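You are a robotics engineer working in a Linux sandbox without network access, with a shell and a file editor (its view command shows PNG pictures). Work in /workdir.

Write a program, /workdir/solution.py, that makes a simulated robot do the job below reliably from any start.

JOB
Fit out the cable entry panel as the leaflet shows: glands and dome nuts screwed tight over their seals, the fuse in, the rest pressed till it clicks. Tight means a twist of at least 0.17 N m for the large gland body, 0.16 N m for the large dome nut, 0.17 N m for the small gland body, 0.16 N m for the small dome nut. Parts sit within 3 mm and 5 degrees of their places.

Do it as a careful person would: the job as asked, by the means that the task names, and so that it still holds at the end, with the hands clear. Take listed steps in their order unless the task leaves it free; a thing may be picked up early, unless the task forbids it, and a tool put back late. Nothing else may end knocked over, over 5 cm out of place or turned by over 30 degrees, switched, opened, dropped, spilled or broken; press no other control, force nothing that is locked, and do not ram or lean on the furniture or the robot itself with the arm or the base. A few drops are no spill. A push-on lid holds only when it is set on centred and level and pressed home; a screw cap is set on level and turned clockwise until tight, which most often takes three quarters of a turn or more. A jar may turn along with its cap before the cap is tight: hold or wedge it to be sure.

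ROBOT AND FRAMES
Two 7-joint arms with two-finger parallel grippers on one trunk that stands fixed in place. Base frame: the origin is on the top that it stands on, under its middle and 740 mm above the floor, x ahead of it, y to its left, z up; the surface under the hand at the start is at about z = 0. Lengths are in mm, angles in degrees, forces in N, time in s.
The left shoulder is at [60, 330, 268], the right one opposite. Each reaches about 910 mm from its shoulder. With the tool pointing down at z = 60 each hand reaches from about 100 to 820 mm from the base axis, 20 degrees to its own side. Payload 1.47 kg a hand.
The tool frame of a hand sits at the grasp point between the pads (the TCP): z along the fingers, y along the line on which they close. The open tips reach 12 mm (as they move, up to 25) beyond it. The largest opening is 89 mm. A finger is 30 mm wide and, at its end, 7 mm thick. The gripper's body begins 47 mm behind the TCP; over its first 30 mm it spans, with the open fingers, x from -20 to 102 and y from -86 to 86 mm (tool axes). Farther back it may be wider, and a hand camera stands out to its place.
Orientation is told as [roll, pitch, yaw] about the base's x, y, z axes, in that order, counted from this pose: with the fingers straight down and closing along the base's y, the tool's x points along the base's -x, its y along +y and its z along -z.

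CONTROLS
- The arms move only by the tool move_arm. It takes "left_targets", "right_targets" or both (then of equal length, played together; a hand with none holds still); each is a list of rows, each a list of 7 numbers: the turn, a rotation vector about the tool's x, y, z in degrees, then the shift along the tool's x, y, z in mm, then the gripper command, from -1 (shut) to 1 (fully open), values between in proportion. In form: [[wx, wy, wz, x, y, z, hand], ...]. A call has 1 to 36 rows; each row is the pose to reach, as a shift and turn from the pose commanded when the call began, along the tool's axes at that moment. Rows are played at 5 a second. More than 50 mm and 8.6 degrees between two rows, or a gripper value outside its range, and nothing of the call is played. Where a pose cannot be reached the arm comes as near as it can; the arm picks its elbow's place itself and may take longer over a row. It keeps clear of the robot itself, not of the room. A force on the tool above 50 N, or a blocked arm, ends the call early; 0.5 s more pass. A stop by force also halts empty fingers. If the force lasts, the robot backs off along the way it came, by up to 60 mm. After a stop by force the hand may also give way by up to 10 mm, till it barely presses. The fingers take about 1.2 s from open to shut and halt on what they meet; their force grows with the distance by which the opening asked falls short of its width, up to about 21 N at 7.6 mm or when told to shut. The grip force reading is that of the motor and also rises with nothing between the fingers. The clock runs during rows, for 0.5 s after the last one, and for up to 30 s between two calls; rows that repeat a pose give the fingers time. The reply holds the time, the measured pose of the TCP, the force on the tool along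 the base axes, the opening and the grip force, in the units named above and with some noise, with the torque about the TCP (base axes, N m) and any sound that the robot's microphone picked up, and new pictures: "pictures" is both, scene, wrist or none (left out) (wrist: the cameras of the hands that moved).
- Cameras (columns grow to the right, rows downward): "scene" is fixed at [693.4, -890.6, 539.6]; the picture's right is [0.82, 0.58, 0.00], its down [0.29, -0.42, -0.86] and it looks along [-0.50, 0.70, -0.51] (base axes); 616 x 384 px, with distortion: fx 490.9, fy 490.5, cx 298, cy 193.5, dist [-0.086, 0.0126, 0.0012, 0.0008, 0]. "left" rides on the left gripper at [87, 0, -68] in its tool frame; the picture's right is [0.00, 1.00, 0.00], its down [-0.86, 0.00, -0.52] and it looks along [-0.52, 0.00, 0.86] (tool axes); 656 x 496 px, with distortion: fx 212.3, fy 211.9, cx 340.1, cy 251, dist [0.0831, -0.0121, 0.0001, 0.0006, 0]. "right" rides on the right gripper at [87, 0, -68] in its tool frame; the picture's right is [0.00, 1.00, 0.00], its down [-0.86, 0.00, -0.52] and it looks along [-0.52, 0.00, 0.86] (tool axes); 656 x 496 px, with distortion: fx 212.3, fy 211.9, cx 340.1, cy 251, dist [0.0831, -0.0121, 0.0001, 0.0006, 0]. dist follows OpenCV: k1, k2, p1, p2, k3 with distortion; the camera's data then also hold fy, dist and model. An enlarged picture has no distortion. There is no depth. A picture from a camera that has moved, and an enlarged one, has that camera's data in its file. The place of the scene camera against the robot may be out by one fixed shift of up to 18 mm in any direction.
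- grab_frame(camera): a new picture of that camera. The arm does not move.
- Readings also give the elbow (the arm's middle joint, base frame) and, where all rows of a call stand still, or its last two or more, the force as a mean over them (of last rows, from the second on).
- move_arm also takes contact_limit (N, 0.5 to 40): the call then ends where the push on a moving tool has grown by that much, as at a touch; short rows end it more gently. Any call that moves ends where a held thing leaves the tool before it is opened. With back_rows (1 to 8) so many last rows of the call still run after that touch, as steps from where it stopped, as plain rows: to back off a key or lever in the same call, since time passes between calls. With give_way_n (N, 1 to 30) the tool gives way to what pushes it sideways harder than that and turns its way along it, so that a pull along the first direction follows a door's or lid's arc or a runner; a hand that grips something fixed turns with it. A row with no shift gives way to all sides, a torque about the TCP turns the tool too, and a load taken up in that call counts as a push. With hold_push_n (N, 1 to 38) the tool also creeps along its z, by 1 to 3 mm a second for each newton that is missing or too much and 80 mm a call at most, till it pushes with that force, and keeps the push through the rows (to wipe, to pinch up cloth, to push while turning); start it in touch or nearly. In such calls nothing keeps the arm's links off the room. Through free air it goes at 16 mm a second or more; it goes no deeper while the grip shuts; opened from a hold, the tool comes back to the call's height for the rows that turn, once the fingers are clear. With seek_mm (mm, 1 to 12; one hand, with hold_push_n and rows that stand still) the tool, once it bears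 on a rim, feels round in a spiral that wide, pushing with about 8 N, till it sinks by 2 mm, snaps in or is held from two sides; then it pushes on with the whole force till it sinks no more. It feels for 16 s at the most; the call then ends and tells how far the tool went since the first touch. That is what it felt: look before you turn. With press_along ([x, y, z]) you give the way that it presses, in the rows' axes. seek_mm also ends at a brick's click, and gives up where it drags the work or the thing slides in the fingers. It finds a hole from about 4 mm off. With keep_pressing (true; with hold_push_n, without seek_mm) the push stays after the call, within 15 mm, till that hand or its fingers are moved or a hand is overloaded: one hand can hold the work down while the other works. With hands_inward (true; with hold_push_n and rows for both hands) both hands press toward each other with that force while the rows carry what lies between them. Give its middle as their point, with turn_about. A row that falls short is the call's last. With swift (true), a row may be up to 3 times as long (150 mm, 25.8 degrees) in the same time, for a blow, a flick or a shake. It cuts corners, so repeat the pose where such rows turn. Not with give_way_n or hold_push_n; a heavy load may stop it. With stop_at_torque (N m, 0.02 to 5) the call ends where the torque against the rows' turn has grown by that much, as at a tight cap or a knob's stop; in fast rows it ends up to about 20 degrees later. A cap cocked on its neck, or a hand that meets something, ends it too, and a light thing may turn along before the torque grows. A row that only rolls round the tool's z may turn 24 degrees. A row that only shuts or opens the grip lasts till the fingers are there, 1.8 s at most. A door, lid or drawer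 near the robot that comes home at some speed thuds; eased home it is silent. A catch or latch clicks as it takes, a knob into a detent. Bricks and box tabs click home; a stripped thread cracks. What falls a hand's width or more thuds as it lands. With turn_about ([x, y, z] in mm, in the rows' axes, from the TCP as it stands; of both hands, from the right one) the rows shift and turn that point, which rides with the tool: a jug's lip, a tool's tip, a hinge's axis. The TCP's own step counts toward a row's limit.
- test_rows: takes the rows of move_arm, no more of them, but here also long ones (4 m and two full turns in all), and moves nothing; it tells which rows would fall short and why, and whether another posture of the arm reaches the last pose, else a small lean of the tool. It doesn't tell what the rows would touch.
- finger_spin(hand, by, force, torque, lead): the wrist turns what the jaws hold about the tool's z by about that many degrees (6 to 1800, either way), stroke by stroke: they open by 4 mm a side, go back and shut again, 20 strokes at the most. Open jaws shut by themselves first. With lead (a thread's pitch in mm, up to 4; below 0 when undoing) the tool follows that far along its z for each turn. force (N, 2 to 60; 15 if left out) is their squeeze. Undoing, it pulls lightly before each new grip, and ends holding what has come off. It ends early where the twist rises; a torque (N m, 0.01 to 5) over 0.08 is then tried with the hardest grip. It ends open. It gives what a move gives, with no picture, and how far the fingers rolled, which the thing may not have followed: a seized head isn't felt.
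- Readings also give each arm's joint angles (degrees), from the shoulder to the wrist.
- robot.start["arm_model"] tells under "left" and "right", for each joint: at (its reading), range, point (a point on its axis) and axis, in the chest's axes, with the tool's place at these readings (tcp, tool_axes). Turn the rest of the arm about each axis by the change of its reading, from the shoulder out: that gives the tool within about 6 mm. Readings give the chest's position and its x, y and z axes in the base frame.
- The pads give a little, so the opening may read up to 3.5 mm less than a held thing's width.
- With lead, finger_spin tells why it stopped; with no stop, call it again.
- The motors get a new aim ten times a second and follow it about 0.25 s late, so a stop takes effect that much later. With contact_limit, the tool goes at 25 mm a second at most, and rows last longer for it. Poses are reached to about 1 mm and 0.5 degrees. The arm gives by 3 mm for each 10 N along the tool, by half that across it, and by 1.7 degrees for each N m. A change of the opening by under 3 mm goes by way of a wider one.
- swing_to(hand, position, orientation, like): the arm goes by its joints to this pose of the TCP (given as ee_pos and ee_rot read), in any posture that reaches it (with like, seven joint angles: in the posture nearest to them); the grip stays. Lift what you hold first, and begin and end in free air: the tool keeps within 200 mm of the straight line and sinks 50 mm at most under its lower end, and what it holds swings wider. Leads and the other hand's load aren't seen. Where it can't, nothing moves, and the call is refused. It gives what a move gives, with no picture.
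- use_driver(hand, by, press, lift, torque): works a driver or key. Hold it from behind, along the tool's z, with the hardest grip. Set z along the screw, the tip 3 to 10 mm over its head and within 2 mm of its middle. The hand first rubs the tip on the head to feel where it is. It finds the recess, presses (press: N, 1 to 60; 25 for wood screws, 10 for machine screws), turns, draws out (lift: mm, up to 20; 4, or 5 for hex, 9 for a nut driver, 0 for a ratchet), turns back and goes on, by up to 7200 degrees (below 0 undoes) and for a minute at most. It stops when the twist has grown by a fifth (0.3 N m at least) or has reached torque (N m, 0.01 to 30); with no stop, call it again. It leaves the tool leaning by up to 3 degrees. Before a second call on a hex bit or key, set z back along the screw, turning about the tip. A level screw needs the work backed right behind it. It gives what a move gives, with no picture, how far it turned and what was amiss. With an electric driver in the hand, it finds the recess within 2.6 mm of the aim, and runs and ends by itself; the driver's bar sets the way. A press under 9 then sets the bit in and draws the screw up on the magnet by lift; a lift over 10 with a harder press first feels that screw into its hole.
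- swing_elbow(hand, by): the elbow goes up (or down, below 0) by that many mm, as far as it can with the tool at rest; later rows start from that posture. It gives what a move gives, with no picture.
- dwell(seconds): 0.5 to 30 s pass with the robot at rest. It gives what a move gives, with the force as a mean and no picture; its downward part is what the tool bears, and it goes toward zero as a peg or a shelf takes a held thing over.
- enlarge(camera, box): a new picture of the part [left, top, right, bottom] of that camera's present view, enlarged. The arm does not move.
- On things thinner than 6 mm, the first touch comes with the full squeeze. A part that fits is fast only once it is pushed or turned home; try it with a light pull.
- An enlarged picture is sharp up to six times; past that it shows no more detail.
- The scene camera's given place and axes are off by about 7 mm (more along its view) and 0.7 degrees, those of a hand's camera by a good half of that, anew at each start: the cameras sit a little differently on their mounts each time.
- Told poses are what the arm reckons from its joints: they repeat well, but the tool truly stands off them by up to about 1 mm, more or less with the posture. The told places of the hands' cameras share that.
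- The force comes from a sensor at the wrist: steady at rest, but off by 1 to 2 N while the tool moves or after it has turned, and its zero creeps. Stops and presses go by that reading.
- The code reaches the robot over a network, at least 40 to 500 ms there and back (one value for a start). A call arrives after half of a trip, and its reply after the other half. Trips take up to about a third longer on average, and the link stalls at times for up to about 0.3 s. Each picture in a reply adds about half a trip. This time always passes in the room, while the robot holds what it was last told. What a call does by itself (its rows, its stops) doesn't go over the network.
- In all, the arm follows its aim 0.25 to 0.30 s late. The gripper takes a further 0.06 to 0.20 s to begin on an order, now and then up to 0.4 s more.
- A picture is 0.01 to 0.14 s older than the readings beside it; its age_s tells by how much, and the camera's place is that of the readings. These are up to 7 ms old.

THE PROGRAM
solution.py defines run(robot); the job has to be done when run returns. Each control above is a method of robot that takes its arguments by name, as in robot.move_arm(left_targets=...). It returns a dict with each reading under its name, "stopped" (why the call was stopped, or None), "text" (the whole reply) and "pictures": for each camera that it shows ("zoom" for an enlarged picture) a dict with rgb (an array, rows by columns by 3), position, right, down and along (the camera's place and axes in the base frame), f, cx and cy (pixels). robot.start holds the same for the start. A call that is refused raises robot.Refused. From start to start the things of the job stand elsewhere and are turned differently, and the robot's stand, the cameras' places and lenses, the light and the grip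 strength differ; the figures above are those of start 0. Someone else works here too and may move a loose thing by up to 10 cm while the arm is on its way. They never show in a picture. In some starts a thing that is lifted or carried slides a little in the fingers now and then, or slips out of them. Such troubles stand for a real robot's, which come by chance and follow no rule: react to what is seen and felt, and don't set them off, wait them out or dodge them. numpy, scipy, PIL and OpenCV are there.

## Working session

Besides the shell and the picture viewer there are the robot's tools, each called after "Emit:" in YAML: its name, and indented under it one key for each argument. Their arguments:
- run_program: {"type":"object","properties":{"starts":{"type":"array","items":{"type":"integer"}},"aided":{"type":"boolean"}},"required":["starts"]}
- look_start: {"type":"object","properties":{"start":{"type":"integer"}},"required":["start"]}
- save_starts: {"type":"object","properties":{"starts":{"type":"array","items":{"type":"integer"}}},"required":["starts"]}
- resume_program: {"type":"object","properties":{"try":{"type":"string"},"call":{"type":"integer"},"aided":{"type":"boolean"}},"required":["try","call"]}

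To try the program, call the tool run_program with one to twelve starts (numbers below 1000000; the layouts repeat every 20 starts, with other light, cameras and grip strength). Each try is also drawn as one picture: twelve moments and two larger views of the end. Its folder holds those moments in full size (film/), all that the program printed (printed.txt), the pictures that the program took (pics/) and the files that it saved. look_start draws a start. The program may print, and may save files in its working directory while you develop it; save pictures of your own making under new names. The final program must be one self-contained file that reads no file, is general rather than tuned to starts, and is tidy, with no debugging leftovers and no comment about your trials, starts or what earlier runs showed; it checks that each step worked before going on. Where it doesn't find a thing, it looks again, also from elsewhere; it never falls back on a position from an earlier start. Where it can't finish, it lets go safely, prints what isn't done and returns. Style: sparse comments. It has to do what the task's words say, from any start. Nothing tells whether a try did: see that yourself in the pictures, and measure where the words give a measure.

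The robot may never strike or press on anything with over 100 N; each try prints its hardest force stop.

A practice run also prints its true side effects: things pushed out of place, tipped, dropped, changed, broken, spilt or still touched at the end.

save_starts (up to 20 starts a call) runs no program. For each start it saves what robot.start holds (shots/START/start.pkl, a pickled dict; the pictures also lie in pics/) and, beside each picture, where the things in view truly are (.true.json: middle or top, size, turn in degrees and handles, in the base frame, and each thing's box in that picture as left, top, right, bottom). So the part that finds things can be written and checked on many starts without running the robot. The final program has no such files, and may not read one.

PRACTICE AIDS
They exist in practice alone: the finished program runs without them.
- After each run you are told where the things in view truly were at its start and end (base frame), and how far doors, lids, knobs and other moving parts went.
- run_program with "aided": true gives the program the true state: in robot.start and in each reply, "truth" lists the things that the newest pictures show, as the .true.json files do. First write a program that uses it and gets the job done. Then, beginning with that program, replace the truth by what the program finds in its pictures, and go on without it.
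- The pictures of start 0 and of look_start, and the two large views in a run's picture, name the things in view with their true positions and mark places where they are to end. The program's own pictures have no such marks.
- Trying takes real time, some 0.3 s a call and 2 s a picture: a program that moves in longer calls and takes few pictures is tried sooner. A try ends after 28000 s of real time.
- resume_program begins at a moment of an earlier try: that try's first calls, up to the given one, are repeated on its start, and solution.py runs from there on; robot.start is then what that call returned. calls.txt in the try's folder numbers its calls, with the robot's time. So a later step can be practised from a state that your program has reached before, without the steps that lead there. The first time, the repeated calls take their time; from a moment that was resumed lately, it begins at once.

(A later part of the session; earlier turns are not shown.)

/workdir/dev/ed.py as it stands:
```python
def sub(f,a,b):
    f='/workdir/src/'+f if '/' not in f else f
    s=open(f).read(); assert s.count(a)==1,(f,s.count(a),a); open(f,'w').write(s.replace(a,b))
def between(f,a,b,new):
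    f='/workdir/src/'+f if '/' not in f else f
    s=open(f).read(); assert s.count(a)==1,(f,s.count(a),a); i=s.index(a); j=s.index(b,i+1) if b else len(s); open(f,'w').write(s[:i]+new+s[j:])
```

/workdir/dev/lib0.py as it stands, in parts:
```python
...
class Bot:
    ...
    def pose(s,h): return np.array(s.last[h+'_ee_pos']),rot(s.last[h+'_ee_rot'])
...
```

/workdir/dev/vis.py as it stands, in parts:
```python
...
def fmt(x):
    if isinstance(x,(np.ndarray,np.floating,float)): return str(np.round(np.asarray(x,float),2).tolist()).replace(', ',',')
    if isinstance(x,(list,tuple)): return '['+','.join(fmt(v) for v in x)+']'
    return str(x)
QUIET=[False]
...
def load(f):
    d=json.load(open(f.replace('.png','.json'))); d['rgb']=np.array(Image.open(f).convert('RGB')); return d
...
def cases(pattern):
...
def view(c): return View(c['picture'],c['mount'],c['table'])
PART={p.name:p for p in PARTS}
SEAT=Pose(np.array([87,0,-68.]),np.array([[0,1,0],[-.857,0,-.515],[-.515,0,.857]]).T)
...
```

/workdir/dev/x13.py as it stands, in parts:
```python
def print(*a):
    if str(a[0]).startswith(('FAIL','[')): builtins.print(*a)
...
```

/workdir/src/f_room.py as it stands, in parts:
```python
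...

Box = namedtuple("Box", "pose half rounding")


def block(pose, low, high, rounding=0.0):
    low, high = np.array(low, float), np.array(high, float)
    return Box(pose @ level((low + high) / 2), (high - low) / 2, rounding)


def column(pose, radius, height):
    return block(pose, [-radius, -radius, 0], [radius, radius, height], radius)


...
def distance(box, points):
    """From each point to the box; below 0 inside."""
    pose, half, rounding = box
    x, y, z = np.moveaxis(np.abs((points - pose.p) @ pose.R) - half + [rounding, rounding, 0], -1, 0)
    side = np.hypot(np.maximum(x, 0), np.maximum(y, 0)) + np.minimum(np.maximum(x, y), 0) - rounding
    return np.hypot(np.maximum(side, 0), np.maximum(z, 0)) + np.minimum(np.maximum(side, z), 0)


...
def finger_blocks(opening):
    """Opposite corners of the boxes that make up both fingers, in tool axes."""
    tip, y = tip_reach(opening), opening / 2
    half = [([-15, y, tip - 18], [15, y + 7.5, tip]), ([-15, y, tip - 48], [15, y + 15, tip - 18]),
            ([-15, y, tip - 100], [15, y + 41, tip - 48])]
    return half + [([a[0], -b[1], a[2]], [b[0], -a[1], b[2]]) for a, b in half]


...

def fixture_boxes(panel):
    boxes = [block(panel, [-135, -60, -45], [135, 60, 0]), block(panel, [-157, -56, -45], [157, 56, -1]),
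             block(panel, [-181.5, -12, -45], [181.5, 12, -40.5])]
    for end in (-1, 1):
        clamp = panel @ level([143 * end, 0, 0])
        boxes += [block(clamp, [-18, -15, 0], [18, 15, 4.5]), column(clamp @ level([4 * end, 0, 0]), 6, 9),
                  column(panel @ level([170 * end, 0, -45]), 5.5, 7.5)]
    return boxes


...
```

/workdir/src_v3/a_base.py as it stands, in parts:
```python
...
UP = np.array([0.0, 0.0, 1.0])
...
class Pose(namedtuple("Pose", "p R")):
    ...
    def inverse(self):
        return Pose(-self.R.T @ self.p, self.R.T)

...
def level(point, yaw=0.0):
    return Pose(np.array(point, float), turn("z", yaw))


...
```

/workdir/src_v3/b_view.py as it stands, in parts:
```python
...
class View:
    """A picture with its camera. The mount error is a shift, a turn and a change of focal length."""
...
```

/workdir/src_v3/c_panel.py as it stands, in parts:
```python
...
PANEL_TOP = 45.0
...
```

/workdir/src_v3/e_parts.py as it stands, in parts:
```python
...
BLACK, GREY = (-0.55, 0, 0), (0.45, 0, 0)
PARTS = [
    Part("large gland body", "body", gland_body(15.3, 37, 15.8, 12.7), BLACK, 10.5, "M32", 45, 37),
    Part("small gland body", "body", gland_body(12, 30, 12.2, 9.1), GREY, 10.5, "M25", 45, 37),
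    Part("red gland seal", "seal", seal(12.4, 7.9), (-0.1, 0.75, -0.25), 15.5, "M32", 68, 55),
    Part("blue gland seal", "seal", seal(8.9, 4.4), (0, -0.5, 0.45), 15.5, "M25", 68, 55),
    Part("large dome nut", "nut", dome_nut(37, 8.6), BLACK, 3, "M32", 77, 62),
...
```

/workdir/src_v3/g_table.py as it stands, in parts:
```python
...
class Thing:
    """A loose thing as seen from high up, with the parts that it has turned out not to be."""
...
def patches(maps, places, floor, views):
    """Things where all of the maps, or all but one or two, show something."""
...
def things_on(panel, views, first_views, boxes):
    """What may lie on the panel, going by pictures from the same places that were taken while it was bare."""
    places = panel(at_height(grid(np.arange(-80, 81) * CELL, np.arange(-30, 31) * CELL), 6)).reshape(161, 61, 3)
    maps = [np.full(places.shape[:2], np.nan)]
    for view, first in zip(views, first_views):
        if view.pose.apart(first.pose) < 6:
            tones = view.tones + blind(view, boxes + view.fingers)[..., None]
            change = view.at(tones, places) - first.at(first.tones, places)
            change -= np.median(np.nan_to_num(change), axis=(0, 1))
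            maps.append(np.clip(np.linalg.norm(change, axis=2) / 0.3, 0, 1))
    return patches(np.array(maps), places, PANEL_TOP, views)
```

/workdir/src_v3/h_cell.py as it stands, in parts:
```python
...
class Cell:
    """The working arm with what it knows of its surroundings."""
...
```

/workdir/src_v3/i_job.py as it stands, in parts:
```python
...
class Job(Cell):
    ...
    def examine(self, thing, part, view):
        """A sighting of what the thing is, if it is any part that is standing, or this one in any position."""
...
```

View /workdir/v/a.png

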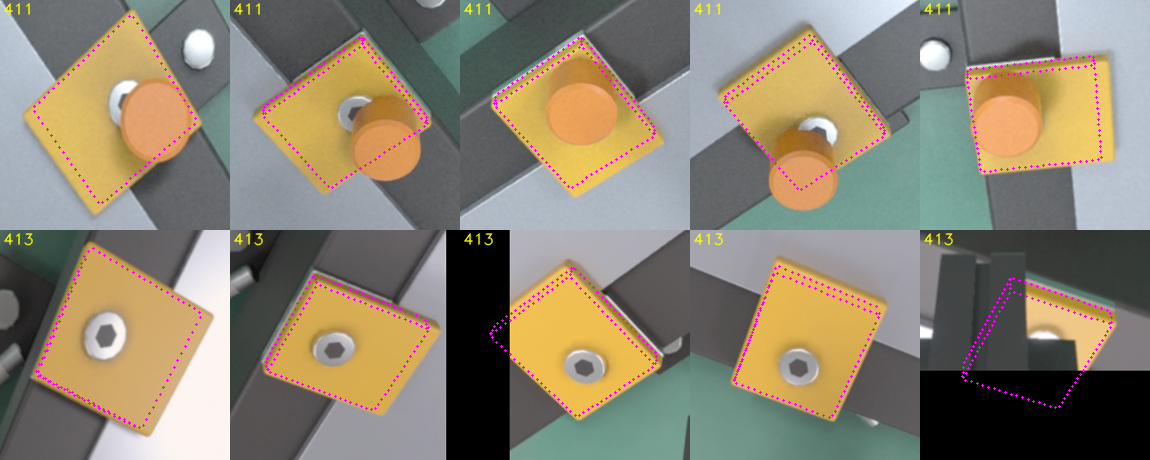

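```bash
cd /workdir; cp -r src src_bak11; cd dev; python3 - <<'E'
from ed import *
sub('f_room.py','''    for end in (-1, 1):
        clamp = panel @ level([143 * end, 0, 0])
        boxes += [block(clamp, [-18, -15, 0], [18, 15, 4.5]), column(clamp @ level([4 * end, 0, 0]), 6, 9),
                  column(panel @ level([170 * end, 0, -45]), 5.5, 7.5)]
    return boxes
''','''    bolts = [column(panel @ level([170 * end, 0, -45]), 5.5, 7.5) for end in (-1, 1)]
    return boxes + bolts + clamp_boxes(panel)
''')
sub('f_room.py','''def fixture_boxes(panel):''','''def clamp_boxes(panel):
    return [block(panel @ level([141 * end, 0, 0]), [-17.5, -14.5, 0], [17.5, 14.5, CLAMP_TOP + 0.5]) for end in (-1, 1)]


def fixture_boxes(panel):''')
sub('f_room.py','''Box = namedtuple("Box", "pose half rounding")
''','''Box = namedtuple("Box", "pose half rounding")
CLAMP_TOP = 5.0
''')
sub('g_table.py','''    return patches(np.array(maps), places, PANEL_TOP, views)
''','''    things = patches(np.array(maps), places, PANEL_TOP, views)
    for thing in things:
        thing.foot[2] += CLAMP_TOP * any(distance(box, thing.foot + UP) < 0 for box in clamp_boxes(panel))
    return things
''')
E
ls ../runs/0[23]*/cases.pkl | cut -d/ -f3 | cut -c1-3 | uniq -c | tr '\n' ' '; nproc
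cat > t66.py <<'E'
import sys
from vis import *
import multiprocessing as mp
QUIET[0]=True
new=fixture_boxes
def old(panel):
    boxes = [block(panel, [-135, -60, -45], [135, 60, 0]), block(panel, [-157, -56, -45], [157, 56, -1]), block(panel, [-184, -13, -45], [184, 13, -36])]
    for end in (-1, 1):
        clamp = panel @ level([143 * end, 0, 0])
        boxes += [block(clamp, [-18, -15, 0], [18, 15, 4.5]), column(clamp @ level([4 * end, 0, 0]), 6, 9)]
    return boxes
def unpickle(f):
    out=[]
    if os.path.exists(f):
        with open(f,'rb') as h:
            while True:
                try: out.append(pickle.load(h))
                except EOFError: break
    return out
def groups(pattern):
    for d in sorted(glob.glob('/workdir/runs/'+pattern)):
        if not os.path.exists(d+'/states.pkl') or not os.path.exists(d+'/cases.pkl'): continue
        S=pickle.load(open(d+'/setup.pkl','rb')); panel=Pose(*S['panel']); states=unpickle(d+'/states.pkl')
        cs=cases(d.split('/')[-1])
        for i,c in enumerate(cs):
            if c['tag']=='high':
                g=[c]
                for e in cs[i+1:]:
                    if e['tag']!='aslant': break
                    g.append(e)
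                x,y,z=panel.inverse()(c['extra'])
                if len(g)>1 and 105<abs(x)<205 and abs(y)<45:
                    yield d.split('/')[-1],S,min(states,key=lambda s:abs(s['t']-c['t'])),g
class Out(Exception): pass
class FakeArm:
    aim=level([0,0,0])
    def twist(s,p): return 0
    def posed(s,p,t): return s.aim
def one(item):
    global fixture_boxes
    import vis
    run,S,st,g=item; part=PART[g[0]['name']]; res=[]; memo={}
    panel=Pose(*S['panel'])
    real=vis.recognise_propped
    for fb in (old,new):
        vis.fixture_boxes=fb
        job=Job(None); job.arm=FakeArm(); job.panel,job.leaflet=panel,Pose(*S['leaflet']); job.rack=st['rack'] and Pose(*st['rack'])
        job.fitted=[(PART[n],Pose(*q)) for n,q in st['fitted']]
        job.things=[Thing(f,r,GREY,0) for f,r in st['things']]
        foot=np.array(g[0]['extra'],float)
        if fb is new and abs(foot[2]-45)<.1: foot[2]+=CLAMP_TOP*any(distance(b,foot+UP)<0 for b in clamp_boxes(panel))
        thing=Thing(foot,16,part.tone,0,True); todo=list(g)
        def look(*a):
            if not todo: raise Out()
            c=todo.pop(0); v=view(c); v.hand=c['hand']; v.fingers=[block(v.hand,*k) for k in finger_blocks(c['opening'])]
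            job.arm.close_up=lambda pts: v
            return Cell.look(job,foot[None])
        job.look_aslant=look
        def propped(part,views,foot):
            k=round(foot[2])
            if k not in memo: memo[k]=real(part,views,foot)
            return memo[k]
        vis.recognise_propped=propped
        try: s=job.examine(thing,part,look())
        except Out: res.append('needs more views'); continue
        t=g[-1]['truth']
        res.append(s and (s.part.name,round(s.pose.tilt),round(s.support,2),round(s.weight,1),'err %.0f'%np.linalg.norm(s.pose([0,0,s.part.shape.height/2])-t['centre']) if s.part is part else ''))
    vis.recognise_propped=real
    t=g[-1]['truth']
    return f"{run} t{g[0]['t']:.0f} {part.name} at {fmt(panel.inverse()(g[0]['extra']).round())} true {np.linalg.norm((np.array(t['centre'])-g[0]['extra'])[:2]):.0f}mm tilt{t['tilt']} | {res[0]} -> {res[1] if res[1]!=res[0] else 'same'}"
if __name__=='__main__':
    items=[i for p in sys.argv[1:] for i in groups(p)]; print(len(items),flush=True)
    with mp.Pool(os.cpu_count()) as p:
        for r in p.imap(one,items): print(r,flush=True)
E
OMP_NUM_THREADS=1 OPENBLAS_NUM_THREADS=1 timeout 560 python3 t66.py '043*' '035*' '033*' 2>&1 | sed 's/np.float[0-9]*//g' | cut -c1-200
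```

```text
      3 020       3 021       6 022       1 023       2 024       2 038 2
16
043_start410 t99 fuse at [-188.0,-21.0,-45.0] true 9mm tilt90 | ('fuse', 90, (0.8), (8.7), 'err 1') -> same
043_start411 t323 fuse cap at [149.0,-6.0,0.0] true 0mm tilt0 | None -> ('fuse cap', 0, (0.71), (5.2), 'err 1')
043_start413 t504 fuse at [-173.0,-25.0,-45.0] true 5mm tilt81 | ('fuse', 98, (0.55), (4.2), 'err 6') -> same
043_start413 t945 fuse at [-173.0,-23.0,-45.0] true 4mm tilt81 | ('fuse', 73, (0.65), (5.0), 'err 1') -> same
043_start413 t1414 fuse at [-173.0,-24.0,-45.0] true 5mm tilt81 | ('fuse', 21, (0.56), (3.2), 'err 5') -> ('fuse', 82, (0.73), (6.0), 'err 0')
043_start414 t229 small gland body at [-182.0,-34.0,-45.0] true 2mm tilt0 | ('small gland body', 0, (0.67), (6.4), 'err 1') -> same
043_start414 t632 fuse cap at [152.0,31.0,0.0] true 4mm tilt0 | ('fuse cap', 0, (0.65), (4.5), 'err 3') -> same
043_start415 t90 fuse cap at [-153.0,-35.0,0.0] true 3mm tilt0 | ('fuse cap', 4, (0.55), (3.7), 'err 1') -> same
043_start415 t224 large dome nut at [-187.0,-36.0,-45.0] true 5mm tilt180 | ('large dome nut', 180, (0.68), (7.1), 'err 0') -> same
043_start415 t486 fuse holder at [148.0,-22.0,0.0] true 5mm tilt0 | ('fuse holder', 0, (0.63), (5.6), 'err 1') -> same
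043_start416 t1040 red gland seal at [193.0,22.0,-45.0] true 5mm tilt0 | ('red gland seal', 0, (0.65), (5.4), 'err 1') -> same
043_start417 t291 fuse cap at [153.0,-2.0,0.0] true 2mm tilt0 | None -> ('fuse cap', 0, (0.76), (5.7), 'err 0')
043_start418 t1032 large dome nut at [-178.0,-31.0,-45.0] true 7mm tilt90 | ('large dome nut', 90, (0.61), (6.9), 'err 2') -> same
043_start419 t274 green indicator at [-151.0,-1.0,0.0] true 4mm tilt0 | None -> ('green indicator', 0, (0.62), (4.8), 'err 1')
043_start419 t576 green indicator at [-185.0,-8.0,-45.0] true 32mm tilt0 | None -> same
043_start419 t613 green indicator at [-179.0,29.0,-45.0] true 38mm tilt0 | None -> same
```

```bash
cd /workdir; cat > dev/t67.py <<'E'
from t66 import *
import vis
P='/workdir/runs/041_start398/pics/'
mount,panel,table,leaflet=pickle.load(open('/workdir/dev/s398.pkl','rb')); panel,leaflet=Pose(*panel),Pose(*leaflet)
def one(a):
    part,names,spot=a
    job=Job(None); job.arm=FakeArm(); job.panel,job.leaflet=panel,leaflet
    todo=list(names); foot=panel([*spot,5])
    def look(*a):
        v=View(load(P+f'{todo.pop(0)}_zoom.png'),mount,table)
        v.hand=v.told@SEAT.inverse(); v.fingers=[block(v.hand,*c) for c in finger_blocks(0)]
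        job.arm.close_up=lambda pts: v
        return Cell.look(job,foot[None])
    job.look_aslant=look
    log=[]; vis.trace=lambda *a: log.append(a[1] and f'{a[0]} {a[1][0][:9]} {a[1][1]} s{a[1][2]:.2f} w{a[1][3]:.1f}') if a[0] in(' level',' propped') else None
    s=job.examine(Thing(foot,16,part.tone,0,True),part,look())
    return part.name,s and ('ACCEPTED',s.part.name,panel.inverse()(s.pose(s.part.shape.middle)).round()),log
with mp.Pool(2) as p:
    for r in p.imap(one,[(q,(409,412,416,419,423),(-143,0)) for q in PARTS]): print(*r,flush=True)
E
cd dev; OMP_NUM_THREADS=1 OPENBLAS_NUM_THREADS=1 timeout 500 python3 t67.py
```

```text
large gland body None [' level large gla 90 s0.21 w0.2', ' propped large gla 3 s0.15 w-0.8']
small gland body None [' level small gla 90 s0.25 w0.7', ' propped small gla 178 s0.13 w-1.1']
red gland seal None [' level red gland 90 s0.30 w1.0', ' propped red gland 90 s0.13 w-0.9']
blue gland seal None [' level blue glan 90 s0.40 w2.1', ' propped blue glan 64 s0.20 w-0.0']
large dome nut None [' level large dom 90 s0.21 w0.1', ' propped large dom 116 s0.23 w0.4']
small dome nut None [' level small dom 90 s0.22 w0.4', ' propped small dom 117 s0.17 w-0.5']
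green indicator None [' level green ind 90 s0.23 w0.4', ' propped green ind 70 s0.19 w-0.2']
mains inlet None [' level mains inl 76 s0.22 w0.3', ' propped mains inl 177 s0.23 w0.5']
fuse holder None [' level fuse hold 90 s0.31 w1.3', ' propped fuse hold 90 s0.18 w-0.2']
white grommet None [' level white gro 90 s0.24 w0.5', ' propped white gro 88 s0.19 w-0.1']
fuse ('ACCEPTED', 'fuse', array([-161.,   -1.,    7.])) [' level fuse 90 s0.48 w4.0', ' propped fuse 89 s0.41 w3.0']
fuse cap None [' level fuse cap 90 s0.39 w1.9', ' propped fuse cap 65 s0.17 w-0.4']
```

```bash
cd /workdir; f(){ awk -v a=$2 -v b=$3 '$1>=a && $1<=b' runs/043_start$1/log.txt | grep -v "   move\|elbow\|^[0-9]* rack" | cut -c1-170 | head -${4:-14}; echo; }; f 413 945 1040 12; f 421 425 462 8; f 420 302 420 22; f 421 1301 1420 16; f 410 756 860 12
```

```text
945  examine [153.16,-97.26,0.0] fuse -0.56 TRUTH e[1.37,6.56,10.0] foot-1.0 yaw82.0 eyaw-0.0 tilt81
945   way to [158.73,-83.33,125.17] 0.0 at 125.17
947  level [fuse,0,-1.26,-17.11,TRUTH e[0.69,6.44,10.0] foot-1.0 yaw82.0 eyaw-0.0 tilt81]
950   way to [155.3,-112.1,125.24] -148.18 at 125.24
957   way to [167.09,-102.83,125.42] -86.56 at 125.42
960   way to [139.23,-91.69,125.46] 86.59 at 125.46
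966  level4 -1.02 -16.82
966  propped [fuse,73,0.67,5.26,TRUTH e[0.21,0.35,1.02] foot-1.0 yaw82.0 eyaw0.0 tilt81]
977   way to [176.27,-160.27,125.0] 141.48 at 125.51
979  examine [93.1,-185.81,0.0] fuse -0.18 TRUTH e[-68.28,-93.07,10.0] foot-1.0 yaw82.0 eyaw-0.0 tilt81
979   way to [78.49,-182.43,125.2] 84.13 at 125.2
981  level [fuse,0,-0.85,-12.47,TRUTH e[-68.43,-93.47,10.01] foot-1.0 yaw82.0 eyaw-0.0 tilt81]

427  level4 0.6 5.87
427  propped [small gland body,90,0.6,6.75,TRUTH e[-0.61,0.38,0.27] foot-8.0 yaw156.0 eyaw15.4 tilt90]
427   way to [94.89,36.84,175.0] 0.0 at 175.0
462  examine [105.17,-49.55,0.0] fuse cap 0.85 TRUTH e[-0.7,0.59,0.01] foot0.0 yaw-173.0 eyaw-0.0 tilt0
462   way to [106.95,-64.45,174.93] 0.02 at 174.93

302 stock 13 [[[59.0,30.0,0.0],0.0],[[492.0,-444.0,0.0],0.0],[[45.0,45.0,0.0],0.0]]
302 NOW large gland body [58.0,30.0,19.0] 105 [-330.0,0.0,-26.0] seen
302   way to [121.76,4.68,125.0] 72.79 at 339.92
311  examine [44.71,45.07,0.0] mains inlet 0.43 TRUTH e[-424.98,274.13,-0.33] foot0.0 yaw-34.0 eyaw65.8 tilt0
311  level [large gland body,90,0.18,-0.33,TRUTH e[-1.73,2.01,-0.26] foot-12.0 yaw-125.0 eyaw-10.2 tilt104]
323   way to [48.55,59.57,124.93] -16.53 at 124.93
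326  level4 0.15 -0.88
326  propped [large gland body,90,0.35,2.62,TRUTH e[-1.55,-2.49,-15.57] foot-12.0 yaw-125.0 eyaw10.6 tilt104]
326   way to [58.96,-56.58,175.0] 0.0 at 190.0
354  examine [58.63,30.42,0.0] mains inlet 0.26 TRUTH e[-433.68,283.95,-0.47] foot0.0 yaw-34.0 eyaw-57.0 tilt0
354   way to [58.55,45.42,175.03] 0.06 at 175.03
358  level [large gland body,103,0.26,0.99,TRUTH e[0.11,-0.29,0.2] foot-12.0 yaw-125.0 eyaw-24.2 tilt104]
368   way to [66.19,17.47,175.05] -148.7 at 175.05
374   way to [73.63,30.49,175.08] -87.56 at 175.08
377   way to [51.06,43.37,174.99] 28.91 at 174.99
381  level4 0.33 2.39
381  propped [large gland body,106,0.46,4.61,TRUTH e[-0.04,-0.21,0.18] foot-12.0 yaw-125.0 eyaw-22.1 tilt104]
403    test: right hand would fall short: row 4, 5, 6, 7 (row 4: the arm would meet the robot's body; short by 31.0 mm and 0.0 degrees; no clear posture reaches th
403    test: right hand would fall short: row 4, 5, 6, 7 (row 4: the arm would meet the robot's body; short by 31.0 mm and 0.0 degrees; no clear posture reaches th
403    test: right hand would fall short: row 1, 2, 3, 5, 6, 7, 8 (row 1: the arm would meet the robot's body; short by 38.0 mm and 3.0 degrees; no clear posture r
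403    test: right hand would fall short: row 1, 2, 3, 4, 5, 6, 8, 9, 10, 11 (row 1: the arm would meet the robot's body; short by 40.0 mm and 2.0 degrees; no clea
403    test: right hand would fall short: row 2, 3, 6, 7, 8, 9 (row 2: the arm would meet the other arm; short by 10.0 mm and 1.0 degrees; no clear posture reaches

1301 stock 12 [[[126.0,-60.0,0.0],0.0],[[66.0,-17.0,0.0],0.0],[[103.0,-50.0,0.0],0.0],[[308.0,543.0,0.0],0.0],[[489.0,485.0,0.0],0.0],[[370.0,63.0,0.0],1.1]]
1301 NOW large dome nut [72.0,-18.0,11.0] 180 [311.0,1.0,-34.0] seen
1301   way to [242.06,486.22,125.0] 0.0 at 339.97
1307  examine [308.08,542.88,0.0] mains inlet 0.65 TRUTH e[-0.71,-0.44,-1.02] foot0.0 yaw-50.0 eyaw0.5 tilt0
1307   way to [319.47,552.64,125.0] -0.02 at 125.0
1313  level [mains inlet,0,0.69,6.97,TRUTH e[-0.56,-0.38,-1.63] foot0.0 yaw-50.0 eyaw0.2 tilt0]
1313   way to [64.54,69.71,125.0] 0.0 at 125.02
1323  examine [66.05,-17.27,0.0] large gland body 0.23 TRUTH e[-317.92,-465.77,-0.43] foot0.0 yaw-116.0 eyaw24.4 tilt0
1323  level [large dome nut,180,0.2,0.06,TRUTH e[-1.25,-0.51,-0.69] foot0.0 yaw-92.0 eyaw0.4 tilt180]
1332   way to [111.67,25.58,125.0] 0.0 at 150.0
1334  examine [126.22,-60.2,0.0] white grommet 0.28 TRUTH e[10.75,36.12,-0.49] foot0.0 yaw-119.0 eyaw-0.0 tilt0
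1334   way to [128.72,-74.99,125.05] -0.06 at 125.05
1340  level [large dome nut,90,-0.06,-4.19,TRUTH e[48.18,-31.85,7.95] foot0.0 yaw-92.0 eyaw25.3 tilt180]
1340   way to [111.43,-62.67,124.8] -87.97 at 124.8
1347   way to [141.02,-57.72,124.75] 87.69 at 124.75
1354   way to [116.68,-48.62,124.8] -149.02 at 124.8

756 stock 19 [[[392.0,433.0,0.0],0.0],[[-79.0,347.0,0.0],1.6],[[-71.0,325.0,0.0],1.5],[[34.0,51.0,0.0],0.0],[[58.0,30.0,0.0],0.0],[[-83.0,367.0,0.0],1.7],[[295.0,471.0,0.
756 NOW small dome nut [393.0,171.0,11.0] 180 [-99.0,45.0,-34.0] seen
756   way to [309.19,407.08,125.0] 0.0 at 339.9
762  examine [392.3,432.79,0.0] small gland body 0.86 TRUTH e[0.14,-0.4,0.19] foot0.0 yaw167.0 eyaw1.3 tilt0
762   way to [406.63,437.23,124.98] 0.02 at 124.98
767  level [small gland body,0,0.61,5.68,TRUTH e[0.29,-0.66,-0.17] foot0.0 yaw167.0 eyaw-0.0 tilt0]
767   way to [-2.04,129.6,125.0] 41.97 at 125.0
777  examine [34.4,50.6,0.0] fuse holder 0.03 TRUTH e[-282.23,67.47,-4.5] foot4.0 yaw-157.0 eyaw-0.0 tilt0
777  level [small dome nut,90,-0.18,-5.32,TRUTH e[-373.26,-128.12,4.09] foot0.0 yaw-14.0 eyaw28.6 tilt180]
788   way to [40.32,64.38,124.82] 160.99 at 150.0
795   way to [46.42,59.58,124.61] 129.63 at 124.61
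798  level4 -0.28 -8.13
```

```bash
cd /workdir/dev; sed -i 's/part,names,spot=a/name,names,spot=a; part=PART[name]/; s/\[(q,(409,412,416,419,423),(-143,0)) for q in PARTS\]/[(q,o,s) for q in ("fuse","fuse cap","blue gland seal") for o,s in (((409,412,416,419,423),(-143,0)),((412,419,409,416,423),(-150,6)),((374,385,381,388,378),(-135,-5)))]/' t67.py; OMP_NUM_THREADS=1 OPENBLAS_NUM_THREADS=1 timeout 500 python3 t67.py
```

```text
fuse None [' level fuse 0 s0.20 w-0.1', ' propped fuse 3 s0.22 w0.2']
fuse None [' level fuse 0 s-0.95 w-17.2', ' propped fuse 17 s0.19 w-0.2']
fuse None [' level fuse 90 s0.60 w5.3', ' propped fuse 12 s0.14 w-0.7']
fuse cap None [' level fuse cap 90 s0.39 w1.9', ' propped fuse cap 65 s0.17 w-0.4']
fuse cap None [' level fuse cap 90 s0.21 w0.1', ' propped fuse cap 90 s0.14 w-0.7']
fuse cap None [' level fuse cap 90 s0.29 w0.7', ' propped fuse cap 90 s0.10 w-1.2']
blue gland seal None [' level blue glan 90 s0.40 w2.1', ' propped blue glan 64 s0.20 w-0.0']
blue gland seal None [' level blue glan 90 s0.25 w0.6', ' propped blue glan 13 s0.22 w0.3']
blue gland seal None [' level blue glan 90 s0.29 w0.8', ' propped blue glan 52 s0.14 w-0.7']
```

```bash
cd /workdir; python3 dev/final.py; cp solution.py dev/final_v4.py; cp -r src src_v4; diff dev/final_v3.py solution.py; wc -l solution.py; awk 'length>120' solution.py | wc -l; grep -n "trace(\|keep(\|open(\|truth\|pickle" solution.py
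```

```text
unused local search row
unused local hunt row
undefined set()
1928 lines; 1 over 120; longest 121
630a631
> CLAMP_TOP = 5.0
693a695,698
> def clamp_boxes(panel):
>     return [block(panel @ level([141 * end, 0, 0]), [-17.5, -14.5, 0], [17.5, 14.5, CLAMP_TOP + 0.5]) for end in (-1, 1)]
> 
> 
696,700c701,703
<              block(panel, [-184, -13, -45], [184, 13, -36])]
<     for end in (-1, 1):
<         clamp = panel @ level([143 * end, 0, 0])
<         boxes += [block(clamp, [-18, -15, 0], [18, 15, 4.5]), column(clamp @ level([4 * end, 0, 0]), 6, 9)]
<     return boxes
---
>              block(panel, [-181.5, -12, -45], [181.5, 12, -40.5])]
>     bolts = [column(panel @ level([170 * end, 0, -45]), 5.5, 7.5) for end in (-1, 1)]
>     return boxes + bolts + clamp_boxes(panel)
1031c1034,1037
<     return patches(np.array(maps), places, PANEL_TOP, views)
---
>     things = patches(np.array(maps), places, PANEL_TOP, views)
>     for thing in things:
>         thing.foot[2] += CLAMP_TOP * any(distance(box, thing.foot + UP) < 0 for box in clamp_boxes(panel))
>     return things
1927 solution.py
1
```

```bash
cd /workdir; sed -i 's/CLAMP_TOP/CLAMP_HEIGHT/g' src/*.py dev/t66.py; cd dev; python3 - <<'E'
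from ed import *
sub('f_room.py','''    return [block(panel @ level([141 * end, 0, 0]), [-17.5, -14.5, 0], [17.5, 14.5, CLAMP_HEIGHT + 0.5]) for end in (-1, 1)]
''','''    return [block(panel, [x - 17.5, -14.5, 0], [x + 17.5, 14.5, CLAMP_HEIGHT + 0.5]) for x in (-141, 141)]
''')
E
cd ..; python3 dev/final.py; cp solution.py dev/final_v4.py; rm -rf src_v4; cp -r src src_v4; diff dev/final_v3.py solution.py; python3 -c "import solution; print('imports ok')"
```

```text
unused local search row
unused local hunt row
undefined set()
1928 lines; 0 over 120; longest 120
630a631
> CLAMP_HEIGHT = 5.0
693a695,698
> def clamp_boxes(panel):
>     return [block(panel, [x - 17.5, -14.5, 0], [x + 17.5, 14.5, CLAMP_HEIGHT + 0.5]) for x in (-141, 141)]
> 
> 
696,700c701,703
<              block(panel, [-184, -13, -45], [184, 13, -36])]
<     for end in (-1, 1):
<         clamp = panel @ level([143 * end, 0, 0])
<         boxes += [block(clamp, [-18, -15, 0], [18, 15, 4.5]), column(clamp @ level([4 * end, 0, 0]), 6, 9)]
<     return boxes
---
>              block(panel, [-181.5, -12, -45], [181.5, 12, -40.5])]
>     bolts = [column(panel @ level([170 * end, 0, -45]), 5.5, 7.5) for end in (-1, 1)]
>     return boxes + bolts + clamp_boxes(panel)
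1031c1034,1037
<     return patches(np.array(maps), places, PANEL_TOP, views)
---
>     things = patches(np.array(maps), places, PANEL_TOP, views)
>     for thing in things:
>         thing.foot[2] += CLAMP_HEIGHT * any(distance(box, thing.foot + UP) < 0 for box in clamp_boxes(panel))
>     return things
imports ok
```

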